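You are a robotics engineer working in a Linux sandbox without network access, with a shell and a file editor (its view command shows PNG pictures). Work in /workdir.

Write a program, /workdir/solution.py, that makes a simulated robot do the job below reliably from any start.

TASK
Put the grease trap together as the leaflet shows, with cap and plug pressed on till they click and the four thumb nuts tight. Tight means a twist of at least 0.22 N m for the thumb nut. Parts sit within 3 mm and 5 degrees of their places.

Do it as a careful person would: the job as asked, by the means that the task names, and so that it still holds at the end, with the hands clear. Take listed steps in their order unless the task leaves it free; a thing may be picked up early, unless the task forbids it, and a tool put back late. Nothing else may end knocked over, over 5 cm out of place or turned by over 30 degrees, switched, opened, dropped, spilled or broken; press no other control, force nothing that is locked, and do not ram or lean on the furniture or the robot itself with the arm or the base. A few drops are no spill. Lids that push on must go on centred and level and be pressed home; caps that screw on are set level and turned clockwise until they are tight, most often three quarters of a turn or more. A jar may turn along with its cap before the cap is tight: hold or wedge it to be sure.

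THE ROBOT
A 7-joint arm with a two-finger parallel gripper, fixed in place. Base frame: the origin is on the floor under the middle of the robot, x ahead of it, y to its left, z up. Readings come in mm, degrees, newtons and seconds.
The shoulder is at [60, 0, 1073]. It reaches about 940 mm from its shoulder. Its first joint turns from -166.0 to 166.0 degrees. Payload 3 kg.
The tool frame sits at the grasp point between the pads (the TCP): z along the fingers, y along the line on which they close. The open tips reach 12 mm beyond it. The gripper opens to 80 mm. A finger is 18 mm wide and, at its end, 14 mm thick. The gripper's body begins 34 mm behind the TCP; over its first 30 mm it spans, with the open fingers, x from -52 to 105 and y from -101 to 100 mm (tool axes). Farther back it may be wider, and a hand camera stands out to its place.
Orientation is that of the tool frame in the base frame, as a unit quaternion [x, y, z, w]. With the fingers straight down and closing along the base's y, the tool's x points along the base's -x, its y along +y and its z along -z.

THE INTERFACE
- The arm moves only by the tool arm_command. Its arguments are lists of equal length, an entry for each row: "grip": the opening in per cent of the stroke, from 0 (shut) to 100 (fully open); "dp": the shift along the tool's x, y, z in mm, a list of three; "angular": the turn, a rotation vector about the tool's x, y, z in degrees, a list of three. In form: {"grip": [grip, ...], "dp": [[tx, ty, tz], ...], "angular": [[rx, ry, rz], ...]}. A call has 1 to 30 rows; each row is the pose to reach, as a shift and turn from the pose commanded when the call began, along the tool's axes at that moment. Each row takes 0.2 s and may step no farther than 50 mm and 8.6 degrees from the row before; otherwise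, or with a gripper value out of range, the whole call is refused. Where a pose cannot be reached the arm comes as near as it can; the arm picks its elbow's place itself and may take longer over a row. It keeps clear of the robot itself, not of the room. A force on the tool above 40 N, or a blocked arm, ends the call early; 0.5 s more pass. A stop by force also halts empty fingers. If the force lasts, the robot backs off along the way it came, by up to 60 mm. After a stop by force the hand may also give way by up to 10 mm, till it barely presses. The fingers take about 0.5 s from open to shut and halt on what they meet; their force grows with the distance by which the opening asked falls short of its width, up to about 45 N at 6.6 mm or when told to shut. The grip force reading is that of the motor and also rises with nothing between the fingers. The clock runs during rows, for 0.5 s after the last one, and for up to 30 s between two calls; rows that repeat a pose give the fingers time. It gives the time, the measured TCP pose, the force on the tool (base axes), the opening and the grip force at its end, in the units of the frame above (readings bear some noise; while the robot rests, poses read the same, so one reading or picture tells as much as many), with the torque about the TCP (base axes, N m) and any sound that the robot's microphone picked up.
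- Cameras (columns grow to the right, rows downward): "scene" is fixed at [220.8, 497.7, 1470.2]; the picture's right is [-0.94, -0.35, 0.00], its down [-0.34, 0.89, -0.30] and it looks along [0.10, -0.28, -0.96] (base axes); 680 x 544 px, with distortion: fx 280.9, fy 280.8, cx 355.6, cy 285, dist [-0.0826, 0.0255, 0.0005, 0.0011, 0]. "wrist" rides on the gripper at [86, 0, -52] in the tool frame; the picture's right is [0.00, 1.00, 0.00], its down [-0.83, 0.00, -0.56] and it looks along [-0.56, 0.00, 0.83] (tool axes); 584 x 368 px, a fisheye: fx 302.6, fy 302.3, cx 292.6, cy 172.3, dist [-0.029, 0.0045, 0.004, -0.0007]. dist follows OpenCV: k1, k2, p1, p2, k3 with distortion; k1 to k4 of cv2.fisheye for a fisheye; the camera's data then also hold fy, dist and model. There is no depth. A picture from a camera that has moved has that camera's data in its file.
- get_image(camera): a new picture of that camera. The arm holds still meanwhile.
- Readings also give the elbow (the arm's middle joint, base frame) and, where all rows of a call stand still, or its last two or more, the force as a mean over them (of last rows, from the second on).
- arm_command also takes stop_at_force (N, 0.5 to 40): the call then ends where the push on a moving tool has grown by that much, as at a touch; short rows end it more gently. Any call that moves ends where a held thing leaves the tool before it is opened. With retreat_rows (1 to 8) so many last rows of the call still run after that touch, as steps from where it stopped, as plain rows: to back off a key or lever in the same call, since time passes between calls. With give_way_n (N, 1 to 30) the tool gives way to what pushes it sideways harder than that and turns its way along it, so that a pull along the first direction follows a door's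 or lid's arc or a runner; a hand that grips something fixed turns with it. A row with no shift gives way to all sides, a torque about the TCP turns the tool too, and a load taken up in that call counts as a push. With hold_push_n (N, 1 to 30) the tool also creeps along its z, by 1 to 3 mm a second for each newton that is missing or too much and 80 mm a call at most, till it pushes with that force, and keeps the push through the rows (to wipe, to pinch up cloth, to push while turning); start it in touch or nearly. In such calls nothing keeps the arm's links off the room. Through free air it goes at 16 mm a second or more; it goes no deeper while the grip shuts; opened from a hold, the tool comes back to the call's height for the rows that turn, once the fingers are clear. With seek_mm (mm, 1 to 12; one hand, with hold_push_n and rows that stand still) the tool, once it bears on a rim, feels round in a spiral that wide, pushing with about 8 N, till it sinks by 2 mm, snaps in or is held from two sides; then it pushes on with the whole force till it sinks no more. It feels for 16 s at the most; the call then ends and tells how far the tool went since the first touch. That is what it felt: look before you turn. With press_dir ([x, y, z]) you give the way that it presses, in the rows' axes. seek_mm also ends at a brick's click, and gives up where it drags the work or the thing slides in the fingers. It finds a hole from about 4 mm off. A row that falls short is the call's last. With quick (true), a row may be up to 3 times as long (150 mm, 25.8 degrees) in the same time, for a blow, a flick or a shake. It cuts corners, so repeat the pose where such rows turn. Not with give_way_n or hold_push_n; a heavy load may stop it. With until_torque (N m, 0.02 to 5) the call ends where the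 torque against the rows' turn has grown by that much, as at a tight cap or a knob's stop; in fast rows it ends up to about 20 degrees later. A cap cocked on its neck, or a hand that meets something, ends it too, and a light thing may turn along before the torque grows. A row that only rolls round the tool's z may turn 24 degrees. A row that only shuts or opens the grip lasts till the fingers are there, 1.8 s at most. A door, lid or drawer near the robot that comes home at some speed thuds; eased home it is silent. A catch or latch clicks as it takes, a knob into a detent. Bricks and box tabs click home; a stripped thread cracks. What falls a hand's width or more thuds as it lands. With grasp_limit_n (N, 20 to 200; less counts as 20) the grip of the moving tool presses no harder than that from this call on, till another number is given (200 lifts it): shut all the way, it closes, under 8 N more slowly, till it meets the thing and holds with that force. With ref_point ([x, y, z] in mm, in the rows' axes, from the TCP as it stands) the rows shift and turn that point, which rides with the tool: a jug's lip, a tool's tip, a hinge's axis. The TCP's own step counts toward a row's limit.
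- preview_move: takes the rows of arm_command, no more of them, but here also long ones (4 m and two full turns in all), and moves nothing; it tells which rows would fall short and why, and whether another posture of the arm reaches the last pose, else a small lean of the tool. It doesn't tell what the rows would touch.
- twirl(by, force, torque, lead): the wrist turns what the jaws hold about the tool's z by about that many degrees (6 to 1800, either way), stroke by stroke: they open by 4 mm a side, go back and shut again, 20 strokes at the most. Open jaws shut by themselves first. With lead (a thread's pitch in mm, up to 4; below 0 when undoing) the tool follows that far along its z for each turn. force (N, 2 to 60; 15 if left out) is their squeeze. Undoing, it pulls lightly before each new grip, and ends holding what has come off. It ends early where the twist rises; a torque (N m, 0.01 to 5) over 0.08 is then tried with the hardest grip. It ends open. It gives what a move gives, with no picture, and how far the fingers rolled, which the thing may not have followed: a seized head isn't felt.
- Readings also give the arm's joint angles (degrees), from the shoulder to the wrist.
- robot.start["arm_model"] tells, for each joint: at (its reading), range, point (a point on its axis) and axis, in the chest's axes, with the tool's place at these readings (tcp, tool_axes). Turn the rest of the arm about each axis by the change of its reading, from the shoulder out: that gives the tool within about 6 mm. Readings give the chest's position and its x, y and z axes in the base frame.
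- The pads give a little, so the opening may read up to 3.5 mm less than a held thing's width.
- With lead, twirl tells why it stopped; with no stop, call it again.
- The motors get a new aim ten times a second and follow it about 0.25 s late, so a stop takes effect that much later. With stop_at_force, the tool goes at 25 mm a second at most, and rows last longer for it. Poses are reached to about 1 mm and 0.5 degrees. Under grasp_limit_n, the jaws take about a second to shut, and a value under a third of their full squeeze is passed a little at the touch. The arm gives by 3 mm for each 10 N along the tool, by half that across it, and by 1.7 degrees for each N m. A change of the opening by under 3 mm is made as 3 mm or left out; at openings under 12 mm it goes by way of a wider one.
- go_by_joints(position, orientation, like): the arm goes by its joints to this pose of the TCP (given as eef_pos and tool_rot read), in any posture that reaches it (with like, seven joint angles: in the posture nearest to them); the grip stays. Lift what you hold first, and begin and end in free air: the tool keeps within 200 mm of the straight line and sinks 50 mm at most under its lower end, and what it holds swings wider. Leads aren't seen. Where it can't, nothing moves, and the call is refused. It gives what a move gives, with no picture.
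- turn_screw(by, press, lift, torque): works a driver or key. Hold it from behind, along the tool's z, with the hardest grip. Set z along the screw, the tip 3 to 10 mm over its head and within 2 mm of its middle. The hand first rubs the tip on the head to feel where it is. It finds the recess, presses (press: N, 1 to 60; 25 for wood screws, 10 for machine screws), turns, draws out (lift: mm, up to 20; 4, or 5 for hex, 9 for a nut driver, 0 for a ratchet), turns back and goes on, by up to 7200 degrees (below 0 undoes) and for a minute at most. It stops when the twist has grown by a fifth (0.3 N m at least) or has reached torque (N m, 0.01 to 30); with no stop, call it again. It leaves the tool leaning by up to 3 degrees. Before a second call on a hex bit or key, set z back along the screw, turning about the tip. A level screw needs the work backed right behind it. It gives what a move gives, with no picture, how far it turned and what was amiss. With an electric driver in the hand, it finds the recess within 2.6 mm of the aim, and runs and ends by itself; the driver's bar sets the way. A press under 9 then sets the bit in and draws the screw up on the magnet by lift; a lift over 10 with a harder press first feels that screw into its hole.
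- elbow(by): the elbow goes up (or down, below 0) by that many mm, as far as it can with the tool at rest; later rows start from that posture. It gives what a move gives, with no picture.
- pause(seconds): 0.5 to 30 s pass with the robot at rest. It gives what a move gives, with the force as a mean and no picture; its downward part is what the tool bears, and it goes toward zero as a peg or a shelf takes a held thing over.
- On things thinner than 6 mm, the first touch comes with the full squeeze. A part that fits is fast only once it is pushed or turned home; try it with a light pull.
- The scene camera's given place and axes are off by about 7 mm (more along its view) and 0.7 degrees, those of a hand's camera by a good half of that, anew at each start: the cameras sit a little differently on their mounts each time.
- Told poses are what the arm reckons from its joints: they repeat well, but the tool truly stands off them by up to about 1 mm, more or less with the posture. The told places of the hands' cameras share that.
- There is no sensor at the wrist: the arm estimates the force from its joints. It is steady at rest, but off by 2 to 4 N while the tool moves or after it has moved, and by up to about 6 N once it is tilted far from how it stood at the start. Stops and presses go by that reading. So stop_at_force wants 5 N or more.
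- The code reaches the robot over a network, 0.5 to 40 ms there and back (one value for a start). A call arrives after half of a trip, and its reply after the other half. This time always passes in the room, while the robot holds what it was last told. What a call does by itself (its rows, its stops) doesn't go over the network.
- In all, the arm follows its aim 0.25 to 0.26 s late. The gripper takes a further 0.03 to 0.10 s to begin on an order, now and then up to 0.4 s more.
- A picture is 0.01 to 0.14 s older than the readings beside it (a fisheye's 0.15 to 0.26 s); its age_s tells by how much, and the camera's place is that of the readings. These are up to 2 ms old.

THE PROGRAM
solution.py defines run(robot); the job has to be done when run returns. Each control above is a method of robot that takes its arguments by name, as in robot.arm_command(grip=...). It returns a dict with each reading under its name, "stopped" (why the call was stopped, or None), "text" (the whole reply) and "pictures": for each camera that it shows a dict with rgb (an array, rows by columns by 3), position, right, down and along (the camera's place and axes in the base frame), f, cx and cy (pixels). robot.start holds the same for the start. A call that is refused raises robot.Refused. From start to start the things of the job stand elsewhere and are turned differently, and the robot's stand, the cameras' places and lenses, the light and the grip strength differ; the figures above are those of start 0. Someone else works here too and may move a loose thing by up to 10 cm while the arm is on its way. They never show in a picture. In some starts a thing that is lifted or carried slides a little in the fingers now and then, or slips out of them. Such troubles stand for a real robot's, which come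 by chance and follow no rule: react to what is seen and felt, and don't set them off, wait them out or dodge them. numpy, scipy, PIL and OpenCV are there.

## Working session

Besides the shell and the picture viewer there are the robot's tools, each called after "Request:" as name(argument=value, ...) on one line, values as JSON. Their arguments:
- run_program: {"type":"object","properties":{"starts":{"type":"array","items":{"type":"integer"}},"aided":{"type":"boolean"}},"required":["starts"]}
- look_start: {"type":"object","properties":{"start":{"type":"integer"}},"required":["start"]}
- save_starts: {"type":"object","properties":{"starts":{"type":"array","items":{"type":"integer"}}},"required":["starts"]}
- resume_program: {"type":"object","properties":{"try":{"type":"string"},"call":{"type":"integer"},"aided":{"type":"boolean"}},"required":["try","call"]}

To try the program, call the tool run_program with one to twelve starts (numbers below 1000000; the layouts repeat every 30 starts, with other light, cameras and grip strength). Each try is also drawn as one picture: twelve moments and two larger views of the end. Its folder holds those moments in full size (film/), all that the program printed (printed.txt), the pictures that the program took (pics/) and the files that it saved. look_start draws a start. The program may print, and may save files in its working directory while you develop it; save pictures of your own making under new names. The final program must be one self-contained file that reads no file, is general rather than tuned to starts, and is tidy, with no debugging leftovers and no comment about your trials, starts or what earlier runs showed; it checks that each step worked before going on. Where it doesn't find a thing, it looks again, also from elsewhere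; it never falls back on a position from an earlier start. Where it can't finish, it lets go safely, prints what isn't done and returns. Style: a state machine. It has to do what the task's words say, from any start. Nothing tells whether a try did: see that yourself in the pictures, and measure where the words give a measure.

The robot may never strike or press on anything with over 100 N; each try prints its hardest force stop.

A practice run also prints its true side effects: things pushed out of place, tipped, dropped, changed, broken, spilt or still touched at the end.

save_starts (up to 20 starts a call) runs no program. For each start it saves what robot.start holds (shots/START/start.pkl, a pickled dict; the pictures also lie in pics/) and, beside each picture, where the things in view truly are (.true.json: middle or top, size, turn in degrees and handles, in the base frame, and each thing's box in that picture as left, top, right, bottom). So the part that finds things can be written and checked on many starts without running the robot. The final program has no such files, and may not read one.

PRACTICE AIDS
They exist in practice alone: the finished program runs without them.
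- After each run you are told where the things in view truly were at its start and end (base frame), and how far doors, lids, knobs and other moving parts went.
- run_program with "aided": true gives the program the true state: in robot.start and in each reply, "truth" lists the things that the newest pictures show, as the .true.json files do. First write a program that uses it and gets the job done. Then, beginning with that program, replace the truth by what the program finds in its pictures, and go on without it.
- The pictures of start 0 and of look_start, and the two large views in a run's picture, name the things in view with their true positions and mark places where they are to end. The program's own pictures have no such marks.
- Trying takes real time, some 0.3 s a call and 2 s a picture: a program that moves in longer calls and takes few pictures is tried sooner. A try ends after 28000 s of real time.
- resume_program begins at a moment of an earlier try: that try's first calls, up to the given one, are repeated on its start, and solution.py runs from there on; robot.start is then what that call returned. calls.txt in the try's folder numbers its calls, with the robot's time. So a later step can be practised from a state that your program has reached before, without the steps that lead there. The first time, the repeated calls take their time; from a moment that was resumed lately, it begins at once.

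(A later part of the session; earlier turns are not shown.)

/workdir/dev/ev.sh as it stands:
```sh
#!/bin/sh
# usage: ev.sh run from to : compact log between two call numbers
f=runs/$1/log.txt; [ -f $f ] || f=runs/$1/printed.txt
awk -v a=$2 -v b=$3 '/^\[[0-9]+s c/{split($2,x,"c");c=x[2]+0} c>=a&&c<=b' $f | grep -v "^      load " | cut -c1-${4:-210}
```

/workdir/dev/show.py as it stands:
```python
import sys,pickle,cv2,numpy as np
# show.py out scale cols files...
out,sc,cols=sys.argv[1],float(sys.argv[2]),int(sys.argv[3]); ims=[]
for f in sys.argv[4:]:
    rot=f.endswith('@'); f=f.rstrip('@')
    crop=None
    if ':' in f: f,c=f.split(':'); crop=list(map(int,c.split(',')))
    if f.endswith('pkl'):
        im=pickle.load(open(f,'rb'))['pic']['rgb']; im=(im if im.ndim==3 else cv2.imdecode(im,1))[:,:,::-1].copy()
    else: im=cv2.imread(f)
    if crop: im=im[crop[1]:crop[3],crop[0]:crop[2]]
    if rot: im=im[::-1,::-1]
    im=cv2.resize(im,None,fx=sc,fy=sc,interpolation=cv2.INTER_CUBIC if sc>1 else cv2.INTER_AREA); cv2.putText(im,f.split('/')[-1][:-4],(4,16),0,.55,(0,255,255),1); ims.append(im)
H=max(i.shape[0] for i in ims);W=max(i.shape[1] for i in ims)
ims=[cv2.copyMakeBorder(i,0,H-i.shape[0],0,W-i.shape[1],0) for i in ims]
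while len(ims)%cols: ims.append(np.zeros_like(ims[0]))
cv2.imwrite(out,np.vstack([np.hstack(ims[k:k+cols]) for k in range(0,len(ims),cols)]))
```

```bash
cd /workdir && for r in 052_start162 052_start192; do grep -E "^\[|truth held|look v.*(take|bring)|>>|measure_held" runs/$r/log.txt | grep -vE "find|go_on|survey|calib|retake|back_off|check" | cut -c1-200 | head -62; echo; done
```

```text
[60s c30 63r] approach screen plate at [873.8 335.2 748. ] tilt 0 pitch -8 roll -15 off 45 slant 0 swerve 0 aside False spin 114 room 2
[73s c33 70r] take screen plate 
    look v013_take [838.  362.6 878.6] spin 114 err [-1.2 -1.3 -0.4] q3 3.1
      truth held [  1.  -13.8  72.1] 2 screen plate
      truth held [ -0.  -48.8  81.1] 1 scum plate
    look v014_take [817.6 339.1 894.8] spin 114 err [-0.5  0.3 -0.9] q3 -0.6
      truth held [ 1.1 -0.7 70.8] 14 screen plate
      truth held [  1.  -38.6  71.7] 14 scum plate
    look v015_take [818.  338.8 928.8] spin 115 err [-0.1  0.  -0.2] q3 -0.5
      truth held [-1.2  0.2 69.1] 15 screen plate
    look v016_take [ 799.4  330.1 1075.8] spin 115 err [ 0.1  0.2 -0.2] q3 0.6
      truth held [-1.3 -0.2 69.3] 15 screen plate
[86s c42 85r] bring screen plate held [ 26.4   0.  136.1] open 4.0 F [-1.2 -3.8 -0.8]
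    look v017_bring [ 520.8  518.3 1066.6] spin -8 err [-0.1  0.7  0.5] q3 -9.0
      truth held [-1.  -0.5 69.4] 2 screen plate
      fit measure_held [-0.2 -1.   0.4 -0.5  0.3  0.2] sup 0.87 shown 0.25
[92s c45 92r] insert screen plate 
[107s c48 110r] release screen plate over 0.1 F [-1.9 -3.   6.5] xy [0.1 0.8]
[119s c57 123r] approach weir plate at [827.6 282.8 748. ] tilt 0 pitch 0 roll 0 off -30 slant 0 swerve 0 aside False spin -62 room 7
[138s c63 133r] take weir plate 
    look v022_take [804.3 301.7 879. ] spin -62 err [-0.1  0.   0. ] q3 -2.7
      truth held [ 0.8 -0.  69. ] 0 weir plate
      truth held [ 0.6 37.6 69. ] 0 scum plate
    look v023_take [803.9 301.7 895.6] spin -62 err [-0.5  0.  -0.1] q3 -2.7
      truth held [ 0.3 -0.6 69.4] 0 weir plate
      truth held [ 0.9 37.6 52.2] 0 scum plate
    look v024_take [803.2 301.3 928.9] spin -62 err [ 0.2  0.2 -0.1] q3 -2.7
      truth held [ 0.6  0.2 69.1] 0 weir plate
    look v025_take [ 775.8  290.6 1075.7] spin -62 err [-0.6  0.2 -0.3] q3 -2.9
      truth held [ 0.3 -0.4 69.3] 0 weir plate
[150s c72 147r] bring weir plate held [-30.1   0.  131. ] open 4.0 F [-1.3 -1.2 -1.4]
      >> 153.0 [ 554.8  413.4 1079.9] [-0.8 -2.7 -0.4] open 0.0 ['stopped in row 12: the held thing left the tool; the commanded pose is now the measured one']
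[153s c73 150r] lost weir plate at [ 554.8  413.4 1079.9] local [ 55.1   3.6 339.9]
[181s c92 208r] approach weir plate at [513.2 423.3 743.3] tilt 18 pitch 0 roll 0 off 0 slant 0 swerve 0 aside False spin -49 room -2
[234s c102 270r] approach weir plate at [522.2 416.6 754.5] tilt 18 pitch 0 roll 0 off 0 slant 0 swerve 0 aside False spin -49 room -2
[289s c115 326r] approach weir plate at [522.4 416.3 754.7] tilt 18 pitch 0 roll 0 off 0 slant 0 swerve 0 aside False spin -48 room -2
[339s c125 379r] approach weir plate at [522.4 416.6 754.7] tilt 18 pitch 0 roll 0 off 0 slant 0 swerve 0 aside False spin -48 room -2
[390s c135 405r] approach scum plate at [851.8 311.6 748. ] tilt 0 pitch -16 roll -6 off 15 slant 0 swerve 0 aside False spin 117 room 12
[402s c138 412r] take scum plate 
    look v049_take [838.7 318.9 878.5] spin 117 err [-1.4 -1.5 -0.5] q3 5.4
      truth held [-0.  -3.  70.2] 2 scum plate
    look v050_take [831.2 309.5 894.8] spin 118 err [-0.2 -0.4 -0.9] q3 5.9
      truth held [-0.7 -0.1 69.7] 6 scum plate
    look v051_take [830.5 309.8 929. ] spin 118 err [-0.9 -0.1  0. ] q3 6.3
      truth held [-1.7 -1.4 69.5] 5 scum plate
    look v052_take [ 812.9  301.6 1075.8] spin 118 err [ 0.2 -0.6 -0.2] q3 7.7
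      truth held [-2.1 -0.4 69.6] 6 scum plate
[414s c147 425r] bring scum plate held [-21.5   0.  129.8] open 4.0 F [ 0.4 -2.3  0.3]
    look v053_bring [ 565.   419.3 1066.2] spin 1 err [-0.3  0.4  0.5] q3 -0.7
      truth held [-2.   0.  68.5] 2 scum plate
      fit measure_held [0.1 0.7 0.2 0.4 0.2 0.9] sup 0.96 shown 0.39
[420s c150 431r] insert scum plate 

[40s c26 45r] search screen plate 
[62s c32 63r] approach screen plate at [874.2 333.1 748. ] tilt 0 pitch -8 roll -15 off 45 slant 0 swerve 0 aside False spin 114 room 1
[75s c35 70r] take screen plate 
    look v014_take [838.7 360.7 879.3] spin 114 err [-1.2 -1.5  0.3] q3 8.2
      truth held [ -1.4 -12.   71.6] 3 screen plate
      truth held [ -2.5 -47.1  80.4] 1 scum plate
    look v015_take [818.6 337.8 895. ] spin 115 err [-0.2  0.6 -0.7] q3 6.0
      truth held [-1.2  0.4 71. ] 14 screen plate
      truth held [ -1.4 -37.5  71.7] 14 scum plate
    look v016_take [819.1 337.6 929.4] spin 115 err [0.3 0.4 0.4] q3 6.4
      truth held [-1.9  1.  70.1] 15 screen plate
    look v017_take [ 799.7  328.3 1076.5] spin 115 err [-0.2 -0.1  0.5] q3 8.1
      truth held [-1.7  1.4 69.9] 15 screen plate
[89s c44 85r] bring screen plate held [ 26.2   0.  136.8] open 4.0 F [ 0.9 -0.1 -1.3]
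    look v018_bring [ 522.2  516.3 1066.8] spin -8 err [0.5 0.2 0. ] q3 -2.6
      truth held [-0.5 -1.9 70. ] 1 screen plate
      fit measure_held [-0.   0.2 -2.3 -0.3  0.2 -0. ] sup 1.00 shown 0.42
[94s c47 92r] insert screen plate 
[109s c50 110r] release screen plate over -2.9 F [1.3 2.3 1.1] xy [-0.1  0.6]
[122s c59 123r] approach weir plate at [828.4 280.3 748. ] tilt 0 pitch 0 roll 0 off -30 slant 0 swerve 0 aside False spin -61 room 8
[138s c62 131r] take weir plate 
    look v023_take [805.6 298.8 878.9] spin -61 err [ 0.5 -0.4 -0.1] q3 -11.9
      truth held [ 1.3 -0.9 70. ] 0 weir plate
      truth held [  1.7 -39.4  68.9] 0 scum plate
    look v024_take [805.2 298.8 895.3] spin -61 err [ 0.1 -0.4 -0.4] q3 -11.9
      truth held [ 0.9 -1.2 69.7] 0 weir plate
      truth held [  1.2 -39.6  52.6] 0 scum plate
    look v025_take [804.7 298.6 928.6] spin -61 err [ 0.8 -0.1 -0.4] q3 -11.9
      truth held [ 1.4 -1.1 69.4] 0 weir plate
    look v026_take [ 777.1  288.1 1075.8] spin -61 err [-0.2  0.1 -0.2] q3 -12.2
      truth held [ 0.6 -1.1 69.2] 0 weir plate
[150s c71 145r] bring weir plate held [-29.4   0.  130.9] open 4.0 F [ 0.3  3.7 -2.5]
    look v027_bring [ 498.9  427.8 1065.8] spin -4 err [ 0.3  0.  -0.1] q3 -3.0
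      truth held [ 0.1 -1.7 70.2] 0 weir plate
      fit measure_held [-1.6  0.2 -2.1 -0.1 -0.1  0.3] sup 0.90 shown 0.46
[155s c74 150r] insert weir plate 
[170s c77 169r] release weir plate over -2.1 F [1.6 4.6 2.5] xy [ 0.7 -0. ]
[182s c86 185r] approach scum plate at [852.7 310.1 748. ] tilt 0 pitch -16 roll -6 off 15 slant 0 swerve 0 aside False spin 118 room 12
[194s c89 191r] take scum plate 
    look v032_take [840.4 318.4 879.7] spin 118 err [-0.8 -1.   0.7] q3 0.8
      truth held [-1.9 -1.6 70. ] 3 scum plate
    look v033_take [833.1 308.5 894.4] spin 118 err [ 0.5 -0.4 -1.3] q3 1.4
      truth held [-2.2  0.7 70.1] 6 scum plate
    look v034_take [832.7 309.1 929.1] spin 118 err [0.1 0.2 0.1] q3 1.5
      truth held [-2.7  1.1 70.3] 6 scum plate
    look v035_take [ 814.2  301.  1076. ] spin 118 err [ 0.6 -0.1  0. ] q3 2.8
      truth held [-3.2  0.8 69.4] 6 scum plate
[207s c98 206r] bring scum plate held [-21.9   0.  130.9] open 4.0 F [-0.3  2.  -0.2]
    look v036_bring [ 565.9  416.8 1067.2] spin 1 err [ 0.1 -0.2  0.4] q3 -6.4
      truth held [-1.2 -1.9 69.6] 0 scum plate
      fit measure_held [-0.   0.1 -1.6 -0.2  0.6  0.2] sup 1.00 shown 0.38
[213s c101 213r] insert scum plate 
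```

```bash
cd /workdir && sh dev/ev.sh 052_start162 92 100 | grep -v "seat_fits\|truth sc" | head -24; R=runs/052_start162; ls $R/*retake* $R/*approach* | head -12 | tr '\n' ' '; python3 dev/show.py tmp/a.png 1.2 2 $(ls $R/*retake.pkl | head -3) $(ls $R/*approach.pkl | sed -n 3p) $(ls runs/027_start130/*retake.pkl | head -3 | tail -2)
```

```text
[181s c92 208r] approach weir plate at [513.2 423.3 743.3] tilt 18 pitch 0 roll 0 off 0 slant 0 swerve 0 aside False spin -49 room -2
    look v033_approach [516.9 463.4 918.3] spin -49 err [ 0.2 -0.   0.4] q3 -17.5
      truth weir plate [523.0, 431.0, 822.0] tilt 90 local [21.3 -9.3 82. ]
      fit_part approach [514.  421.1 744.2] tilt 19 [-0.9  2.4  0.2  0.9  0.6 -0.7] sup 0.48 shown 1.00
      view sup 0.06
[224s c95 227r] back_off weir plate 
[226s c96 229r] retake weir plate 
    look v034_retake [ 466.2  404.2 1059.8] spin -0 err [-0.4  0.3 -0.2] q3 -13.4
      truth weir plate [523.0, 431.0, 822.0] tilt 90 local [21.3 -9.3 82. ]
      fit track_trap [ 0. -0.  0.  0.  0.  0.] sup 0.84 shown 1.00
    look v035_retake [ 498.9  428.1 1039.6] spin -0 err [ 0.   0.6 -0.4] q3 -13.3
      truth weir plate [523.0, 431.0, 822.0] tilt 90 local [21.2 -9.3 82. ]
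    look v036_retake [ 541.4  427.1 1040. ] spin 93 err [0.1 0.1 0. ] q3 -6.2
      truth weir plate [523.0, 431.0, 822.0] tilt 90 local [21.2 -9.3 82. ]
      noted plug(652,144)0.79 wash(920,230)0.32 scum(727,360)0.18
      noted thum(301,400)1.17 thum(29,577)0.35
runs/052_start162/v012_approach.pkl runs/052_start162/v021_approach.pkl runs/052_start162/v030_retake.pkl runs/052_start162/v031_retake.pkl runs/052_start162/v032_retake.pkl runs/052_start162/v033_approach.pkl runs/052_start162/v034_retake.pkl runs/052_start162/v035_retake.pkl runs/052_start162/v036_retake.pkl runs/052_start162/v037_approach.pkl runs/052_start162/v038_retake.pkl runs/052_start162/v039_retake.pkl 
```

View /workdir/tmp/a.png

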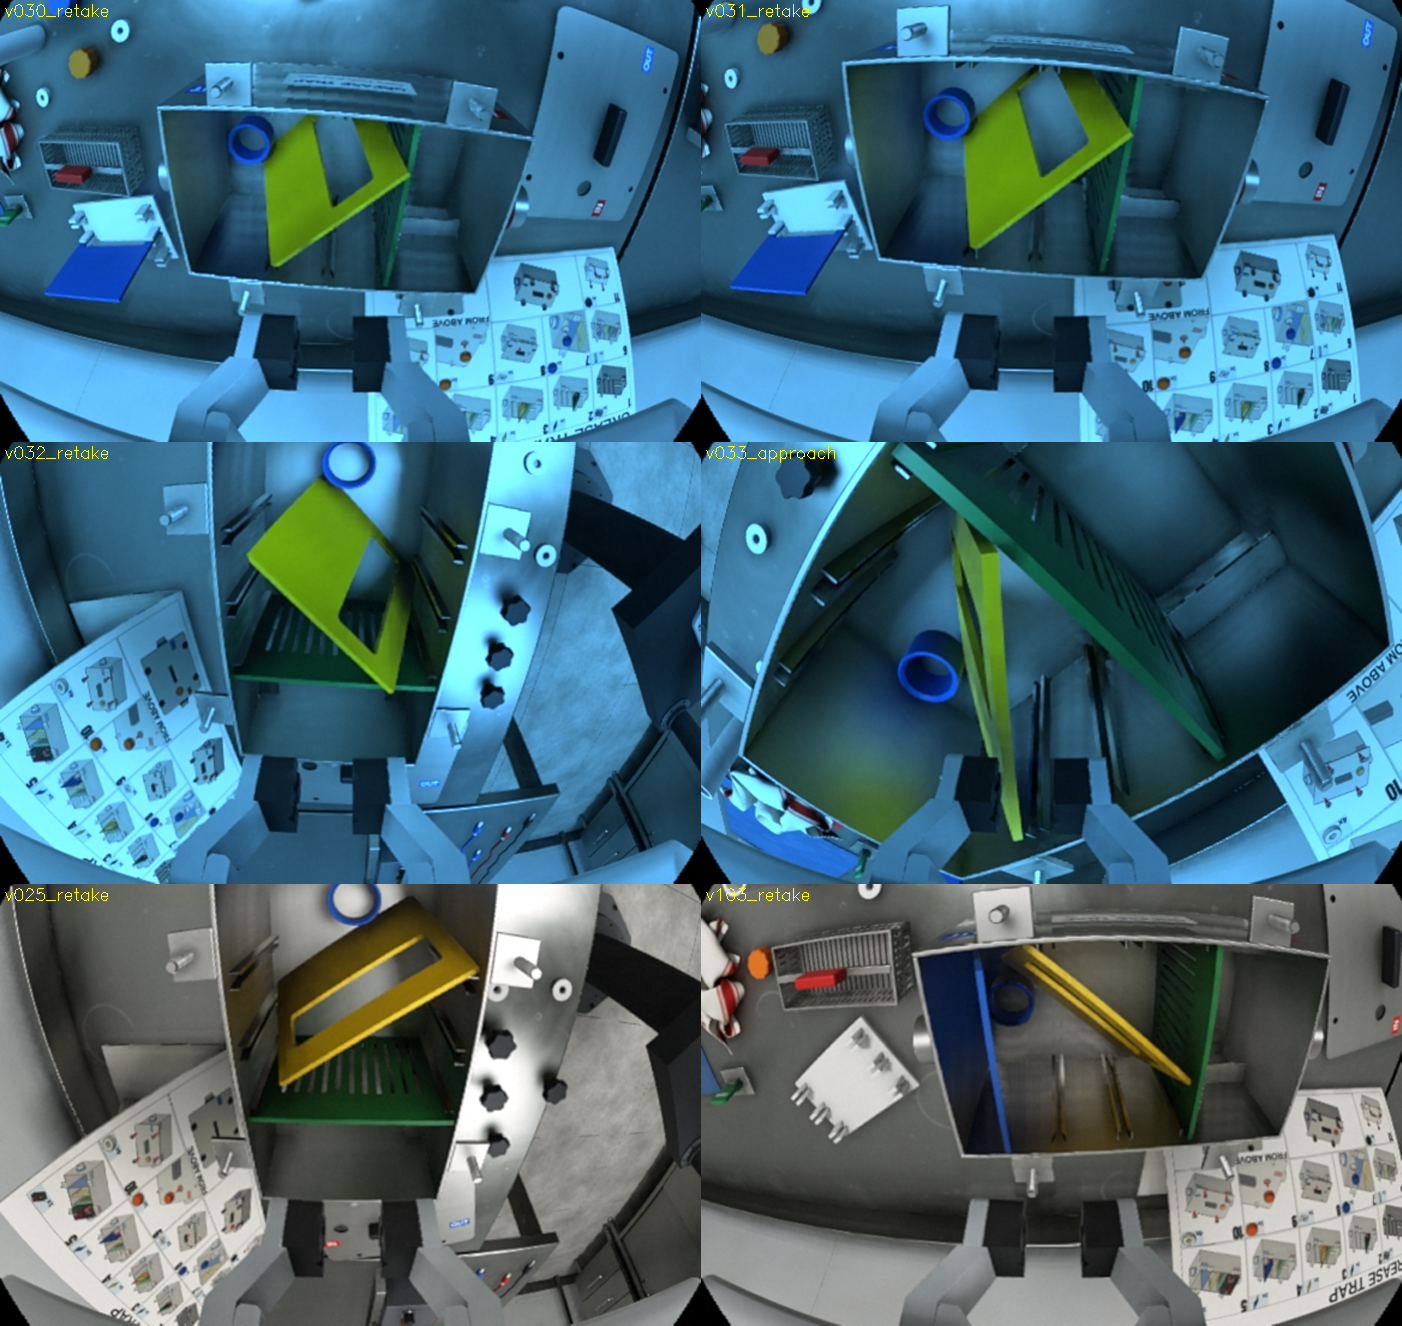

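```bash
cd /workdir && sh dev/mk.sh; wc -l src/*.py final.py && cat src/f_job.py | sed -n 1,420p
```

```text
    84 src/a_base.py
   305 src/b_view.py
   347 src/c_find.py
   167 src/d_arm.py
   569 src/e_plan.py
   615 src/f_job.py
  2087 final.py
  4174 total

# ---------------------------------------------------------------- the job

AWKWARD = 8.0                # a washer that would cost more to take is towed to a better place first


class Stuck(Exception):
    """The job can't be taken any further."""


def viewpoints(point, height, back):
    """Poses from which the hand's camera has a point in view, each from another side."""
    poses = []
    for spin in (0, 90, -60, 45, 135, -30, 180):
        ahead = yawed(azimuth(point) + spin)[:, 0]
        pose = drawn_in((at_height(point - back * ahead, height), hand_axes(bearing(ahead))), WRIST_FAR - 10)
        if in_reach(pose) and apart(pose[0], SHOULDER) > 280 and (point - pose[0]) @ ahead > back - 40:
            poses.append(pose)
    return poses or [from_polar([azimuth(point), 300, height, 180, 0, 0])]


class Job:
    """A state machine: each state is a method that does its share and returns the next state."""

    def __init__(self, robot):
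        self.robot, self.arm, self.bench = robot, Arm(robot), Bench()
        self.mount = np.zeros(6)
        self.steps = []              # what is still to do
        self.tries = Counter()
        self.views = []              # the pictures in which the trap, and later the part at hand, was measured
        self.grasp = None
        self.held = None             # the part's pose in the tool's frame, while it is in the hand
        self.yaws = None             # the held part's turns about its seat

    def run(self):
        state = self.survey
        try:
            while state:
                state = self.advance(state)
        except (Stuck, self.robot.Refused) as trouble:
            self.give_up(trouble)

    def advance(self, state):
        try:
            return state()
        except Slipped:
            return self.lost

    @property
    def step(self):
        return self.steps[0]

    @property
    def kind(self):
        return self.steps[0].kind

    def attempt(self, what, limit):
        """Counts the attempts at something within the present step, up to a limit."""
        key = what, *self.steps[:1]
        self.tries[key] += 1
        if self.tries[key] > limit:
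            raise Stuck(f"{limit} attempts to {what} have failed")
        return self.tries[key]

    # ---- moving and looking

    def safe_height(self):
        return OVER_ALL + max(15.0, np.linalg.norm(self.held[0]) if self.held else 0.0)

    def travel(self, pose, exactly=True):
        """Goes to a pose, passing over all that stands on the bench."""
        for extra in (0, 0, 50):
            stopped = self.arm.travel(pose, self.safe_height() + extra)
            if (stopped or not self.held) and self.arm.straighten(self.safe_height() + 55):
                stopped = self.arm.travel(pose, self.safe_height() + extra)
            if not stopped or (stopped == SHORT and not exactly):
                return
        raise Stuck("the arm's way is blocked")

    def look(self):
        picture = self.robot.get_image(camera="wrist")["pictures"]["wrist"]
        return View(picture, self.arm.pose[0], self.arm.opening, self.mount)

    def look_at(self, point, variant=0, height=1040.0, back=70.0):
        poses = viewpoints(point, max(height, self.safe_height()), back)
        poses = [pose for pose in poses if not self.bench.hides(carry(pose, CAMERA_PLACE), point)] or poses
        self.travel(poses[variant % len(poses)], exactly=False)
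        return self.hide_held(self.look())

    def hide_held(self, view):
        if self.held:
            view.hide(carry(compose(view.tool, self.held), corners(*self.kind.extent + [[-3], [3]])))
        return view

    def track_trap(self, view):
        """Corrects the trap's pose from a picture; False if that doesn't show it where it was."""
        edges, rise = (rim_edges, 0.0) if self.bench.wanted(LID) else (lid_edges, LID_Z)
        fit = Fit([view], edges, shifted(self.bench.trap, UP * rise), (2, 2, 0, 0, 0, 0.7), (5, 3, 2))
        if fit.support > 0.6 and fit.shown > 0.12:
            self.bench.trap = shifted(fit.pose, -UP * rise)
            return True
        return False

    def locate_trap(self):
        """Looks at the trap from above, and follows it if it has been moved."""
        for variant in range(6):
            old = self.bench.trap
            view = self.look_at(old[0], variant, 1060.0 + 40 * (variant > 0))
            kind, z = (TRAP, TABLE) if self.bench.wanted(LID) else (LID, TABLE + LID_Z)
            for (place, axes), score in sightings(kind, view, z, 0.0 if self.steps else 6.0):
                if score > 0.6 and apart(place, old[0]) < 170:
                    self.bench.trap = standing(*place[:2], wrap(bearing(axes[:, 0]), bearing(old[1][:, 0]) - 90, 180))
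                    if not self.steps:
                        return
                    break
            if self.track_trap(view) and apart(self.bench.trap[0], old[0]) < 5:
                return
        raise Stuck("the trap isn't to be seen")

    def measure(self, thing):
        """Looks at a loose thing from two sides; False if it isn't there."""
        self.views = [self.look_at(thing.middle, 2 * thing.visits + side) for side in (0, 1)]
        for view in self.views:
            self.bench.note(view)
        return thing.confirm(self.views, thing.kind in self.bench.astray) and thing in self.bench.things

    def measure_held(self, view):
        """Corrects the part's pose in the hand from a picture; False if it has slid too far to tell."""
        expected = compose(view.tool, self.held)
        if self.kind in (CAP, PLUG, WASHER, NUT):
            edges = hub_edges if self.kind is NUT else self.kind.edges
            fit = Fit([view], edges, expected, (3, 1, 0, 0, 0, 0), (8, 5, 2.5))
            return fit.support > 0.35 and -1.2 < fit.change[0] < 3.2 and abs(fit.change[1]) < 2.5
        freedom = (4, 4, 4, 3, 3, 3) if self.kind is LID or self.grasp.roll else (4, 1, 4, 1, 4, 1)
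        for tip, sag in [(t, s) for s in (0, 6) for t in (0, 4, -4, 9, -9)]:
            guess = compose(view.tool, compose((np.array([0.0, 0.0, sag]), turn([0, tip, 0])), self.held))
            fit = Fit([view], self.kind.edges, guess, freedom, (10, 6, 4, 2.5))
            if fit.support > 0.68:
                self.held = compose(inverse(view.tool), fit.pose)
                return True
        return False

    def shows_seated(self, view, step):
        target = step.target(self.bench.trap)
        fit = fit_part(step.kind, [view], target, 1.0, 3.0)
        return fit.support > (0.3 if step.kind in PLATES else 0.48) and np.linalg.norm(fit.pose[0] - target[0]) < 3.5

    def in_place(self, step):
        """Whether a picture from one of several sides shows a step's part on its seat."""
        for variant in range(3):
            view = self.look_at(step.target(self.bench.trap)[0], variant, 1010.0, 30.0)
            if step.kind is not LID and not self.track_trap(view):
                self.locate_trap()
            elif self.shows_seated(view, step):
                return True
        return False

    def over_seat(self):
        return compose(self.arm.pose, self.held)[0][2] - TABLE - self.step.seat[2]

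    def let_go(self):
        if self.held:
            self.bench.last_foot = compose(self.arm.pose, self.held)[0]
        self.arm.least_opening, self.held, self.yaws = 0.0, None, None
        self.arm.send([self.arm.pose])
        self.arm.grip(self.kind.width + JAW_PLAY)

    def rise(self, by):
        self.arm.line(drawn_in(shifted(self.arm.aim, UP * by)), 10)

    def withdraw(self, grasp):
        self.arm.along([pose for pose in grasp.way_out() if pose[0][2] > self.arm.aim[0][2]] or [self.arm.aim], 20)

    # ---- states: getting to know the bench

    def survey(self):
        """Looks round for the trap's rim, from farther out if the near views leave a doubt."""
        least = 0.85 - 0.1 * self.attempt("find the trap", 3)
        self.views, seen = [], []
        for angle, radius in [(a, 370) for a in (100, 70, 40, 10, -20)] + [(a, 560) for a in (-10, 20, 50, 80)]:
            self.travel(from_polar([angle, radius, 1080, 0, 0, 0]), exactly=False)
            self.views.append(self.look())
            seen += sightings(TRAP, self.views[-1], TABLE, 6.0)
            pose, score = max(seen, key=lambda sighting: sighting[1], default=(None, 0.0))
            if len(self.views) >= 5 and score > least:
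                self.bench.trap = standing(*pose[0][:2], bearing(pose[1][:, 0]))
                return self.calibrate
        return self.survey

    def calibrate(self):
        """Finds the camera's error and the trap's pose together, from views all round the empty trap."""
        self.attempt("measure the trap", 4)
        centre, views = self.bench.trap[0], []
        for spin, back, height in ((90, 60, 1060), (-90, 60, 1060), (0, 60, 1060), (0, 0, 965)):
            ahead = yawed(azimuth(centre) + spin)[:, 0]
            pose = at_height(centre - back * ahead, height), hand_axes(bearing(ahead))
            self.travel(drawn_in(pose, WRIST_FAR - 4), exactly=False)
            views.append(self.look())
        rough = Fit(views, rim_edges, self.bench.trap, (9, 9, 0, 0, 0, 3), (14, 9, 6, 4, 3), np.zeros(6))
        ends = [spun(rough.pose, angle) for angle in (0, 180)]
        socket = ring(20.7, [SOCKET[2]], SOCKET)
        blue = [np.mean([np.nan_to_num(view.read("is blue", carry(end, socket)[None])) for view in views])
                for end in ends]
        fit = Fit(views, empty_trap_edges, ends[np.argmax(blue)], (9, 9, 0, 0, 0, 3), (10, 6, 4, 3, 2), np.zeros(6))
        if np.ptp(blue) < 0.15 or min(map(fit.support_in, views)) < 0.5:
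            with suppress(Stuck):
                self.locate_trap()
                return self.calibrate
            return self.survey
        self.mount, self.bench.trap = fit.change[6:], fit.pose
        for view in self.views + views[:3]:
            view.remount(self.mount)
            self.bench.note(view)
        self.steps = leaflet(self.bench.trap)
        return self.find

    def search(self):
        """Looks over the bench, place by place, till a new part of the wanted kind shows, upright or not."""
        bench, variant = self.bench, self.attempt("search for it", 3) - 1
        bench.astray.add(self.kind)
        places = [from_polar([azimuth(bench.trap[0]) + angle, radius, TABLE, 0, 0, 0])[0]
                  for radius in (400, 620, 800) for angle in (-50, -25, 0, 22, 44)]
        places += list(carry(bench.trap, [(0, 0, LID_Z), (210, 0, 0), (-210, 0, 0), (0, 160, 0), (0, -160, 0)]))
        while places:
            places.sort(key=lambda place: apart(place, self.arm.pose[0]))
            bench.note(self.look_at(places.pop(0), variant))
            if any(thing.belief > SURE and not thing.visits for thing in bench.ranked(self.kind)):
                return self.find
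        for thing in bench.things:
            thing.visits = 0
        return self.find

    def gather(self):
        """While the pipe is still loose: has it tow out any washer that lies too far behind the trap for the hand."""
        bench = self.bench
        if self.attempt("gather the washers", 4) == 1:
            for side in (-100, 100):
                bench.note(self.look_at(bench.trap[0] + yawed(azimuth(bench.trap[0])) @ [180, side, 0]))
        for washer in bench.found(WASHER) if self.tries["gather the washers", self.step] < 4 else []:
            far = apart(washer.middle, SHOULDER) > 760
            if far and self.measure(washer) and awkwardness(bench, washer) > AWKWARD:
                seat = carry(inverse(bench.trap), washer.pose[0] + 3 * UP)
                self.steps.insert(0, Step(PIPE, tuple(seat), tows=washer))
                break
        return self.bring if self.held else self.find

    # ---- states: fetching a part

    def find(self):
        """Picks one of the wanted parts, those on the lid first and fallen ones last, and plans how to take it."""
        fresh = [thing for thing in self.bench.ranked(self.kind) if thing.visits < 4]
        things = [thing for thing in fresh[:self.bench.wanted(self.kind)] if thing.belief > SURE]
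        if not things and (not fresh or self.attempt("follow a faint sighting", 18) % 6 == 1):
            return self.search
        self.attempt("find it", 30)
        things = [t for t in things if t.level >= ON_LID] or [t for t in things if not t.fallen] or things or fresh[:1]
        choice = plan_grasp(self.step, self.bench, things) if len(things) > 1 else None
        thing = choice.thing if choice else things[0]
        self.grasp = plan_grasp(self.step, self.bench, [thing]) if self.measure(thing) else None
        return self.approach if self.grasp else self.find

    def approach(self):
        """Goes down to just over the part, and looks whether it is still there."""
        thing, way = self.grasp.thing, self.grasp.way_out(HOVER)
        self.arm.gap = self.kind.width + JAW_PLAY
        self.travel(way[-1], exactly=False)
        if self.arm.along(way[::-1], 12, stop_at_force=12):
            return self.back_off
        view, play = self.look(), float(tilt(thing.pose) > 0.1)
        views = [view] + (self.views if self.kind in PLATES else [])
        fit = fit_part(self.kind, views, thing.pose, 5.0, 2 * play, 5 * play)
        if fit.support_in(view) < 0.5 or apart(fit.pose[0], thing.pose[0]) > 7:
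            return self.back_off
        thing.pose = fit.pose
        return self.take

    def take(self):
        arm, grasp, kind = self.arm, self.grasp, self.kind
        way, skew = grasp.way_out(0.0, HOVER), np.sin(np.radians(grasp.roll))
        if arm.along(way[::-1], 4, stop_at_force=10):
            return self.back_off
        arm.grip(0.0)
        askew = abs(skew) + (0.0 if grasp.thing.fallen else np.sin(np.radians(tilt(grasp.thing.pose))))
        if not max(kind.width - 5, kind.width / 2) < arm.opening < kind.width + 2.5 + 25 * askew:
            self.let_go()
            return self.back_off
        arm.least_opening, arm.sounds = kind.width / 2, ""
        place, axes = grasp.held()
        self.held = place - (arm.pose[0] - way[0][0]) @ way[0][1] * [1, 0, 1], axes
        self.bench.taken(grasp.thing)
        # Jaws that lean sideways tilt a plate; the hand yields by as much, so that its stand stays where it is.
        give = -kind.hold * skew * (kind in PLATES) * at_height(way[0][1][:, 1], 0.0)
        way, rest = ([drawn_in(shifted(pose, give)) for pose in part] for part in (way, grasp.way_out(HOVER)))
        if arm.along(way, 5, stop_at_force=25) not in (None, SHORT):
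            return self.leave
        stopped = arm.along(rest, 25)
        return self.set_down if grasp.aside or stopped not in (None, SHORT) else self.bring

    def leave(self):
        """The part doesn't come free: lowers it again, and lets go."""
        self.arm.line(self.grasp.pose(), 3, stop_at_force=10)
        self.let_go()
        self.attempt("lift it", 3)
        self.bench.things.append(self.grasp.thing)
        return self.back_off

    def back_off(self):
        self.grasp.thing.failed.append(self.grasp.pose())
        self.bench.astray.add(self.kind)
        self.withdraw(self.grasp)
        return self.find if self.bench.possible(self.grasp.thing) else self.retake

    def set_down(self):
        """Stands the part on the bench, to take it afresh."""
        self.stand_on_bench()
        self.attempt("get a good hold of it", 8)
        self.locate_trap()
        return self.find

    def lower(self, plan):
        """Lowers the held part as planned till it touches; False if the arm doesn't get there."""
        arm, kind = self.arm, self.kind
        if kind.period:
            way = [compose(pose, compose(plan.held(), inverse(self.held))) for pose in plan.way_out()]
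        else:
            lowest = carry(compose(plan.pose(), self.held), kind.body)[:, 2].min()
            way = [shifted(pose, UP * (plan.thing.level - lowest)) for pose in plan.way_out()]
        way = [drawn_in(pose) for pose in way]
        if arm.aim[0][2] > way[-1][0][2] - 5 or apart(arm.aim[0], way[0][0]) > 100:
            self.travel(way[-1], exactly=False)
        way = [pose for pose in way[::-1] if pose[0][2] <= arm.aim[0][2] + 1] or [arm.aim]
        stopped = (arm.along(way[:-2] or [arm.aim], 12, stop_at_force=10)
                   or arm.along(way[-2:] + [shifted(way[-1], -UP * 4)], 3, stop_at_force=7))
        return stopped != SHORT or arm.pose[0][2] < way[-1][0][2] + 8

    def stand_on_bench(self):
        for _ in range(4):
            kind, plan = self.kind, plan_set_down(self.bench, self.grasp)
            plan.thing.failed.append(plan.pose())
            if self.lower(plan):
                middle = middle_of(kind, compose(self.arm.pose, self.held))
                self.let_go()
                pose = plan.thing.pose if kind.period else standing(*middle[:2], z=plan.thing.level)
                self.bench.things.append(Thing(kind, pose, 1.5))
                return self.withdraw(plan)
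        raise Stuck("there is no place to put it down")

    def lost(self):
        """The part has slipped out of the fingers: it may have fallen onto its seat, or onto the bench."""
        where = self.arm.pose[0]
        self.let_go()
        self.attempt("keep hold of it", 5)
        self.step.thread = None
        self.bench.astray.add(self.kind)
        if apart(where, self.grasp.thing.pose[0]) < 90:
            self.withdraw(self.grasp)
        self.bench.note(self.look_at(at_height(where, TABLE), height=1080.0))
        if apart(where, self.step.target(self.bench.trap)[0]) > (190 if self.kind.period else 70):
            return self.find
        return self.retake if self.step.early or self.step.tows else self.check

    def retake(self):
        """Takes hold again of a part that sits askew or short of its place; if it isn't there, it has fallen off."""
        count, step, bench = self.attempt("fit it", 4), self.step, self.bench
        if step.kind is not LID:
            with suppress(Stuck):
                self.locate_trap()
        target = step.target(bench.trap)
        self.views = [self.look_at(target[0], side, 1040.0, 30.0) for side in (0, 1)]
        fit = best_of(seat_fits(step.kind, self.views, target, np.arange(0, step.hover, 11)))
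        bench.astray.add(step.kind)
        for view in self.views:
            bench.note(view)
        if fit.support < 0.55:
            return self.find
        bench.things.append(Thing(step.kind, fit.pose, 1.5))
        self.grasp = plan_grasp(step, bench, bench.things[-1:])
        if self.grasp and step.kind.lobes and count == 2:    # only on the bench does it show whether it is upside down
            self.grasp.aside = True
        return self.approach if self.grasp else self.find

    # ---- states: fitting a part

    def hand(self, over):
        return hand_at(self.step, self.bench.trap, self.held, self.yaws[0], over)

    def can_place(self):
        cost, self.yaws = plan_placing(self.step, self.bench, self.held, None if self.yaws is None else self.yaws[0])
        return cost < 100

    def bring(self):
        """Holds the part over its seat, and looks at how it sits in the hand and where the trap is."""
        if not self.can_place():
            return self.set_down
        self.travel(drawn_in(self.hand(self.step.hover)))
        view = self.look()
        may_retake = self.kind not in PLATES and self.tries["get a good hold of it", self.step] < 4
        if not self.measure_held(view) and may_retake:
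            return self.set_down
        if self.kind is not LID and not self.step.tows and not self.track_trap(self.hide_held(view)):
            self.locate_trap()
        if self.kind is NUT and not (self.shows_seated(view, self.washer_step()) or self.in_place(self.washer_step())):
            return self.step_back
        if not self.can_place():
            return self.set_down
        hover = drawn_in(self.hand(self.step.hover))
        if apart(hover[0], self.arm.aim[0]) > 12 or angle_between(hover, self.arm.aim) > 8:
            self.travel(hover)
        self.arm.line(hover, 4)
        return self.tow if self.step.tows else self.insert

    def washer_step(self):
        return next(step for step in self.bench.done if step.kind is WASHER and step.seat[:2] == self.step.seat[:2])

    def step_back(self):
        """The washer has left the nut's stud: puts the nut down, to fit the washer again first."""
        self.stand_on_bench()
        self.attempt("keep its washer on the stud", 3)
        self.steps.insert(0, self.washer_step())
        self.bench.done.remove(self.step)
```

```bash
cd /workdir && sed -n 420,615p src/f_job.py
```

```text
        self.bench.done.remove(self.step)
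        return self.retake

    def tow(self):
        """Feels the pipe down over the washer, and draws that along."""
        arm, washer, start = self.arm, self.step.tows, self.hand(0.0)
        route = plan_towing(self.bench, washer, start, self.held)
        arm.line(shifted(start, UP * 14), 12, stop_at_force=10)
        for offset in [0 * UP] + [yawed(angle + 18 * r)[:, 0] * r for r in (1.8, 3.4) for angle in range(0, 360, 60)]:
            arm.along([shifted(start, offset + UP * 11), shifted(start, offset - UP)], 2, stop_at_force=6)
            if self.over_seat() < 2.5:
                arm.along([shifted(pose, offset) for pose in route], 8, stop_at_force=12)
                washer.pose = standing(*compose(arm.pose, self.held)[0][:2])
                break
            arm.line(shifted(arm.aim, UP * 5), 3)
        self.rise(30)
        self.steps.pop(0)
        self.yaws = None
        return self.gather

    def seated(self):
        """Whether the held part is down; a plate that has slid in the fingers gets there sooner than expected."""
        play = 22.0 if self.kind in PLATES else {NUT: 1.6, CAP: 3.0, PLUG: 3.0}.get(self.kind, 5.0)
        return self.over_seat() < self.step.early + play

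    def push_down(self, force):
        if not self.seated():
            self.arm.line(shifted(self.arm.aim, UP * (self.step.early - 4 - self.over_seat())), 3, stop_at_force=force)

    def insert(self):
        step, arm = self.step, self.arm
        arm.along([self.hand(step.hover - 10), self.hand(step.early - 4)], 3, stop_at_force=8)
        self.push_down(8)
        if not self.seated():
            arm.send([arm.aim] * 5, hold_push_n=8, seek_mm=4, press_dir=(-UP @ arm.aim[1]).tolist())
            self.push_down(6)
        if self.kind in PLATES and not self.seated() and self.over_seat() < 105:
            arm.grip(self.kind.width + JAW_PLAY)    # a plate that is askew in its guides comes straight when let go
            arm.grip(0.0)
            self.push_down(8)
        if self.kind is NUT:
            return self.screw if 4.5 < self.over_seat() < 11.5 else self.draw_out
        if not self.seated():
            return self.draw_out
        return self.settle if self.kind is WASHER else self.release

    def settle(self):
        """Feels for the ten corners of a washer's rim; turns one to 45 degrees on the lid, where it lies firmly."""
        arm, washer = self.arm, shifted(compose(self.arm.pose, self.held), UP * 0.5)
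        angles, widths = np.array([13.5, 4.5, -4.5, -13.5]), []

        def swing(angle):
            return arm.line(drawn_in(compose(spun(washer, angle), inverse(self.held))), stop_at_force=12)

        swing(0.0)
        for angle in angles:
            arm.grip(WASHER.width + JAW_PLAY)
            if swing(angle):
                return self.release
            arm.grip(0.0)
            widths.append(arm.opening)
        phase = np.angle((widths - np.mean(widths)) @ np.exp(10j * np.radians(angles)), deg=True)
        corner = bearing(washer[1][:, 1] @ self.bench.trap[1]) + phase / 10
        swing(angles[-1] + wrap(45 - corner, 0, 18))
        return self.release

    def draw_out(self):
        self.rise(self.step.hover - self.over_seat())
        count = self.attempt("seat it", 6)
        if self.kind is LID or (self.kind not in PLATES and count % 2 == 0):
            return self.set_down
        self.locate_trap()
        return self.bring

    def release(self):
        self.let_go()
        self.rise(30)
        return self.press if self.kind in PRESSED else self.check

    def press(self):
        """Pushes the part home with the finger tips, harder each time; a cap or a plug has to click."""
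        arm, gap = self.arm, 14.0 if self.kind is PIPE else 0.0
        home = plan_press(self.step, self.bench, gap)
        above = drawn_in(shifted(home, UP * (self.step.early + 10)))
        pushes = (lambda: arm.along([shifted(home, -UP * 14)], 1.2, stop_at_force=30),
                  lambda: arm.send([arm.aim] * 15, hold_push_n=30),
                  lambda: arm.send([shifted(home, -UP * 18)] * 2))
        arm.gap = gap
        self.travel(above)
        for push in pushes:
            arm.along([shifted(home, UP * (self.step.early + 3))], 4, stop_at_force=10)
            push()
            down = arm.pose[0][2] - home[0][2] < 2.5
            arm.line(above, 8)
            if down and (self.kind is PIPE or "snap" in arm.sounds or "click" in arm.sounds):
                return self.check
        return self.retake

    def check(self):
        """Looks whether the part is in its place. Each nut that goes on calls for a second round over all of them."""
        step, bench = self.step, self.bench
        if not self.in_place(step):
            self.attempt("see it in its place", 8)
            return self.check if step.thread else self.retake
        self.steps.pop(0)
        bench.done.append(step)
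        if step.thread:
            step.thread.offset = np.clip(step.thread.foot - step.target(bench.trap)[0], -2.5, 2.5)
            self.steps += [other for other in bench.done if other.thread and other not in self.steps]
        return self.go_on

    def go_on(self):
        for thing in self.bench.things:
            thing.visits = 0
        if not self.steps:
            return self.finish
        if self.step.thread:
            return self.tighten
        return self.gather if self.kind is PIPE else self.find

    # ---- states: the nuts

    def screw(self):
        """Runs the nut down its stud, and turns it tight."""
        step, (place, axes) = self.step, self.step.target(self.bench.trap)
        step.thread, step.grasp = Thread(self.arm, self.held, bearing(axes[:, 0]) + self.yaws, place[2]), self.grasp
        return self.release if step.thread.run_down() and step.thread.turn_tight() else self.unscrew

    def grip_nut(self):
        """Takes hold again of a nut on its stud; False if it isn't to be seen there, or the jaws don't get round it."""
        arm, nut = self.arm, self.step.thread
        self.attempt("turn it", 12)
        if not self.in_place(self.step):
            return False
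        arm.gap = NUT.width + JAW_PLAY
        nut.foot, nut.angle = at_height(self.step.target(self.bench.trap)[0] + nut.offset, nut.foot[2]), nut.first
        self.travel(drawn_in(shifted(nut.hand(nut.first), UP * 30)))
        if not arm.line(nut.hand(nut.first), 4, stop_at_force=10):
            arm.grip(0.0)
        return abs(arm.opening - NUT.width) < 5

    def tighten(self):
        """The second round: later nuts may have drawn the lid down from under the earlier ones."""
        tight = self.grip_nut() and self.step.thread.turn_tight()
        self.let_go()
        self.rise(30)
        return self.inspect if tight else self.tighten

    def inspect(self):
        """Looks under a tight nut from three sides: a washer that has been thrown up hides the foot of its hub."""
        for variant in range(3):
            view = self.look_at(self.step.target(self.bench.trap)[0], variant, 980.0, 80.0)
            self.track_trap(view)
            fit = Fit([view], hub_edges, self.step.target(self.bench.trap), (1.5, 1.5, 1, 0, 0, 0), (4, 2.5))
            if fit.shown > 0.8 and fit.support < 0.7:
                self.attempt("get its washer to lie under it", 3)
                return self.unscrew
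        self.steps.pop(0)
        return self.go_on

    def unscrew(self):
        """Takes a nut off its stud again, so that it can be set on afresh."""
        step, nut = self.step, self.step.thread
        if not self.held and not self.grip_nut():
            self.let_go()
            self.rise(30)
            return self.unscrew
        if not nut.undo():
            self.let_go()
            raise Stuck("a nut doesn't come off its stud")
        self.held, self.grasp, self.arm.least_opening, step.thread = nut.held, step.grasp, NUT.width / 2, None
        self.bench.done = [other for other in self.bench.done if other is not step]
        return self.draw_out

    # ---- states: the end

    def finish(self):
        self.clear_hand()
        print("The grease trap is together.")

    def clear_hand(self):
        self.rise(max(1080 - self.arm.aim[0][2], 0.0))

    def give_up(self, trouble):
        with suppress(Stuck, Slipped, self.robot.Refused):
            if self.held:
                self.stand_on_bench()
        self.arm.grip(min(self.arm.opening + JAW_PLAY, STROKE))
        self.clear_hand()
        left = [("tighten and check the " if step.thread else "fit the ") + step.kind.name
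                for step in self.steps if not step.tows]
        print(f"Not finished: {trouble}. Still to do: {', '.join(left) or 'everything'}.")


def run(robot):
    Job(robot).run()
```

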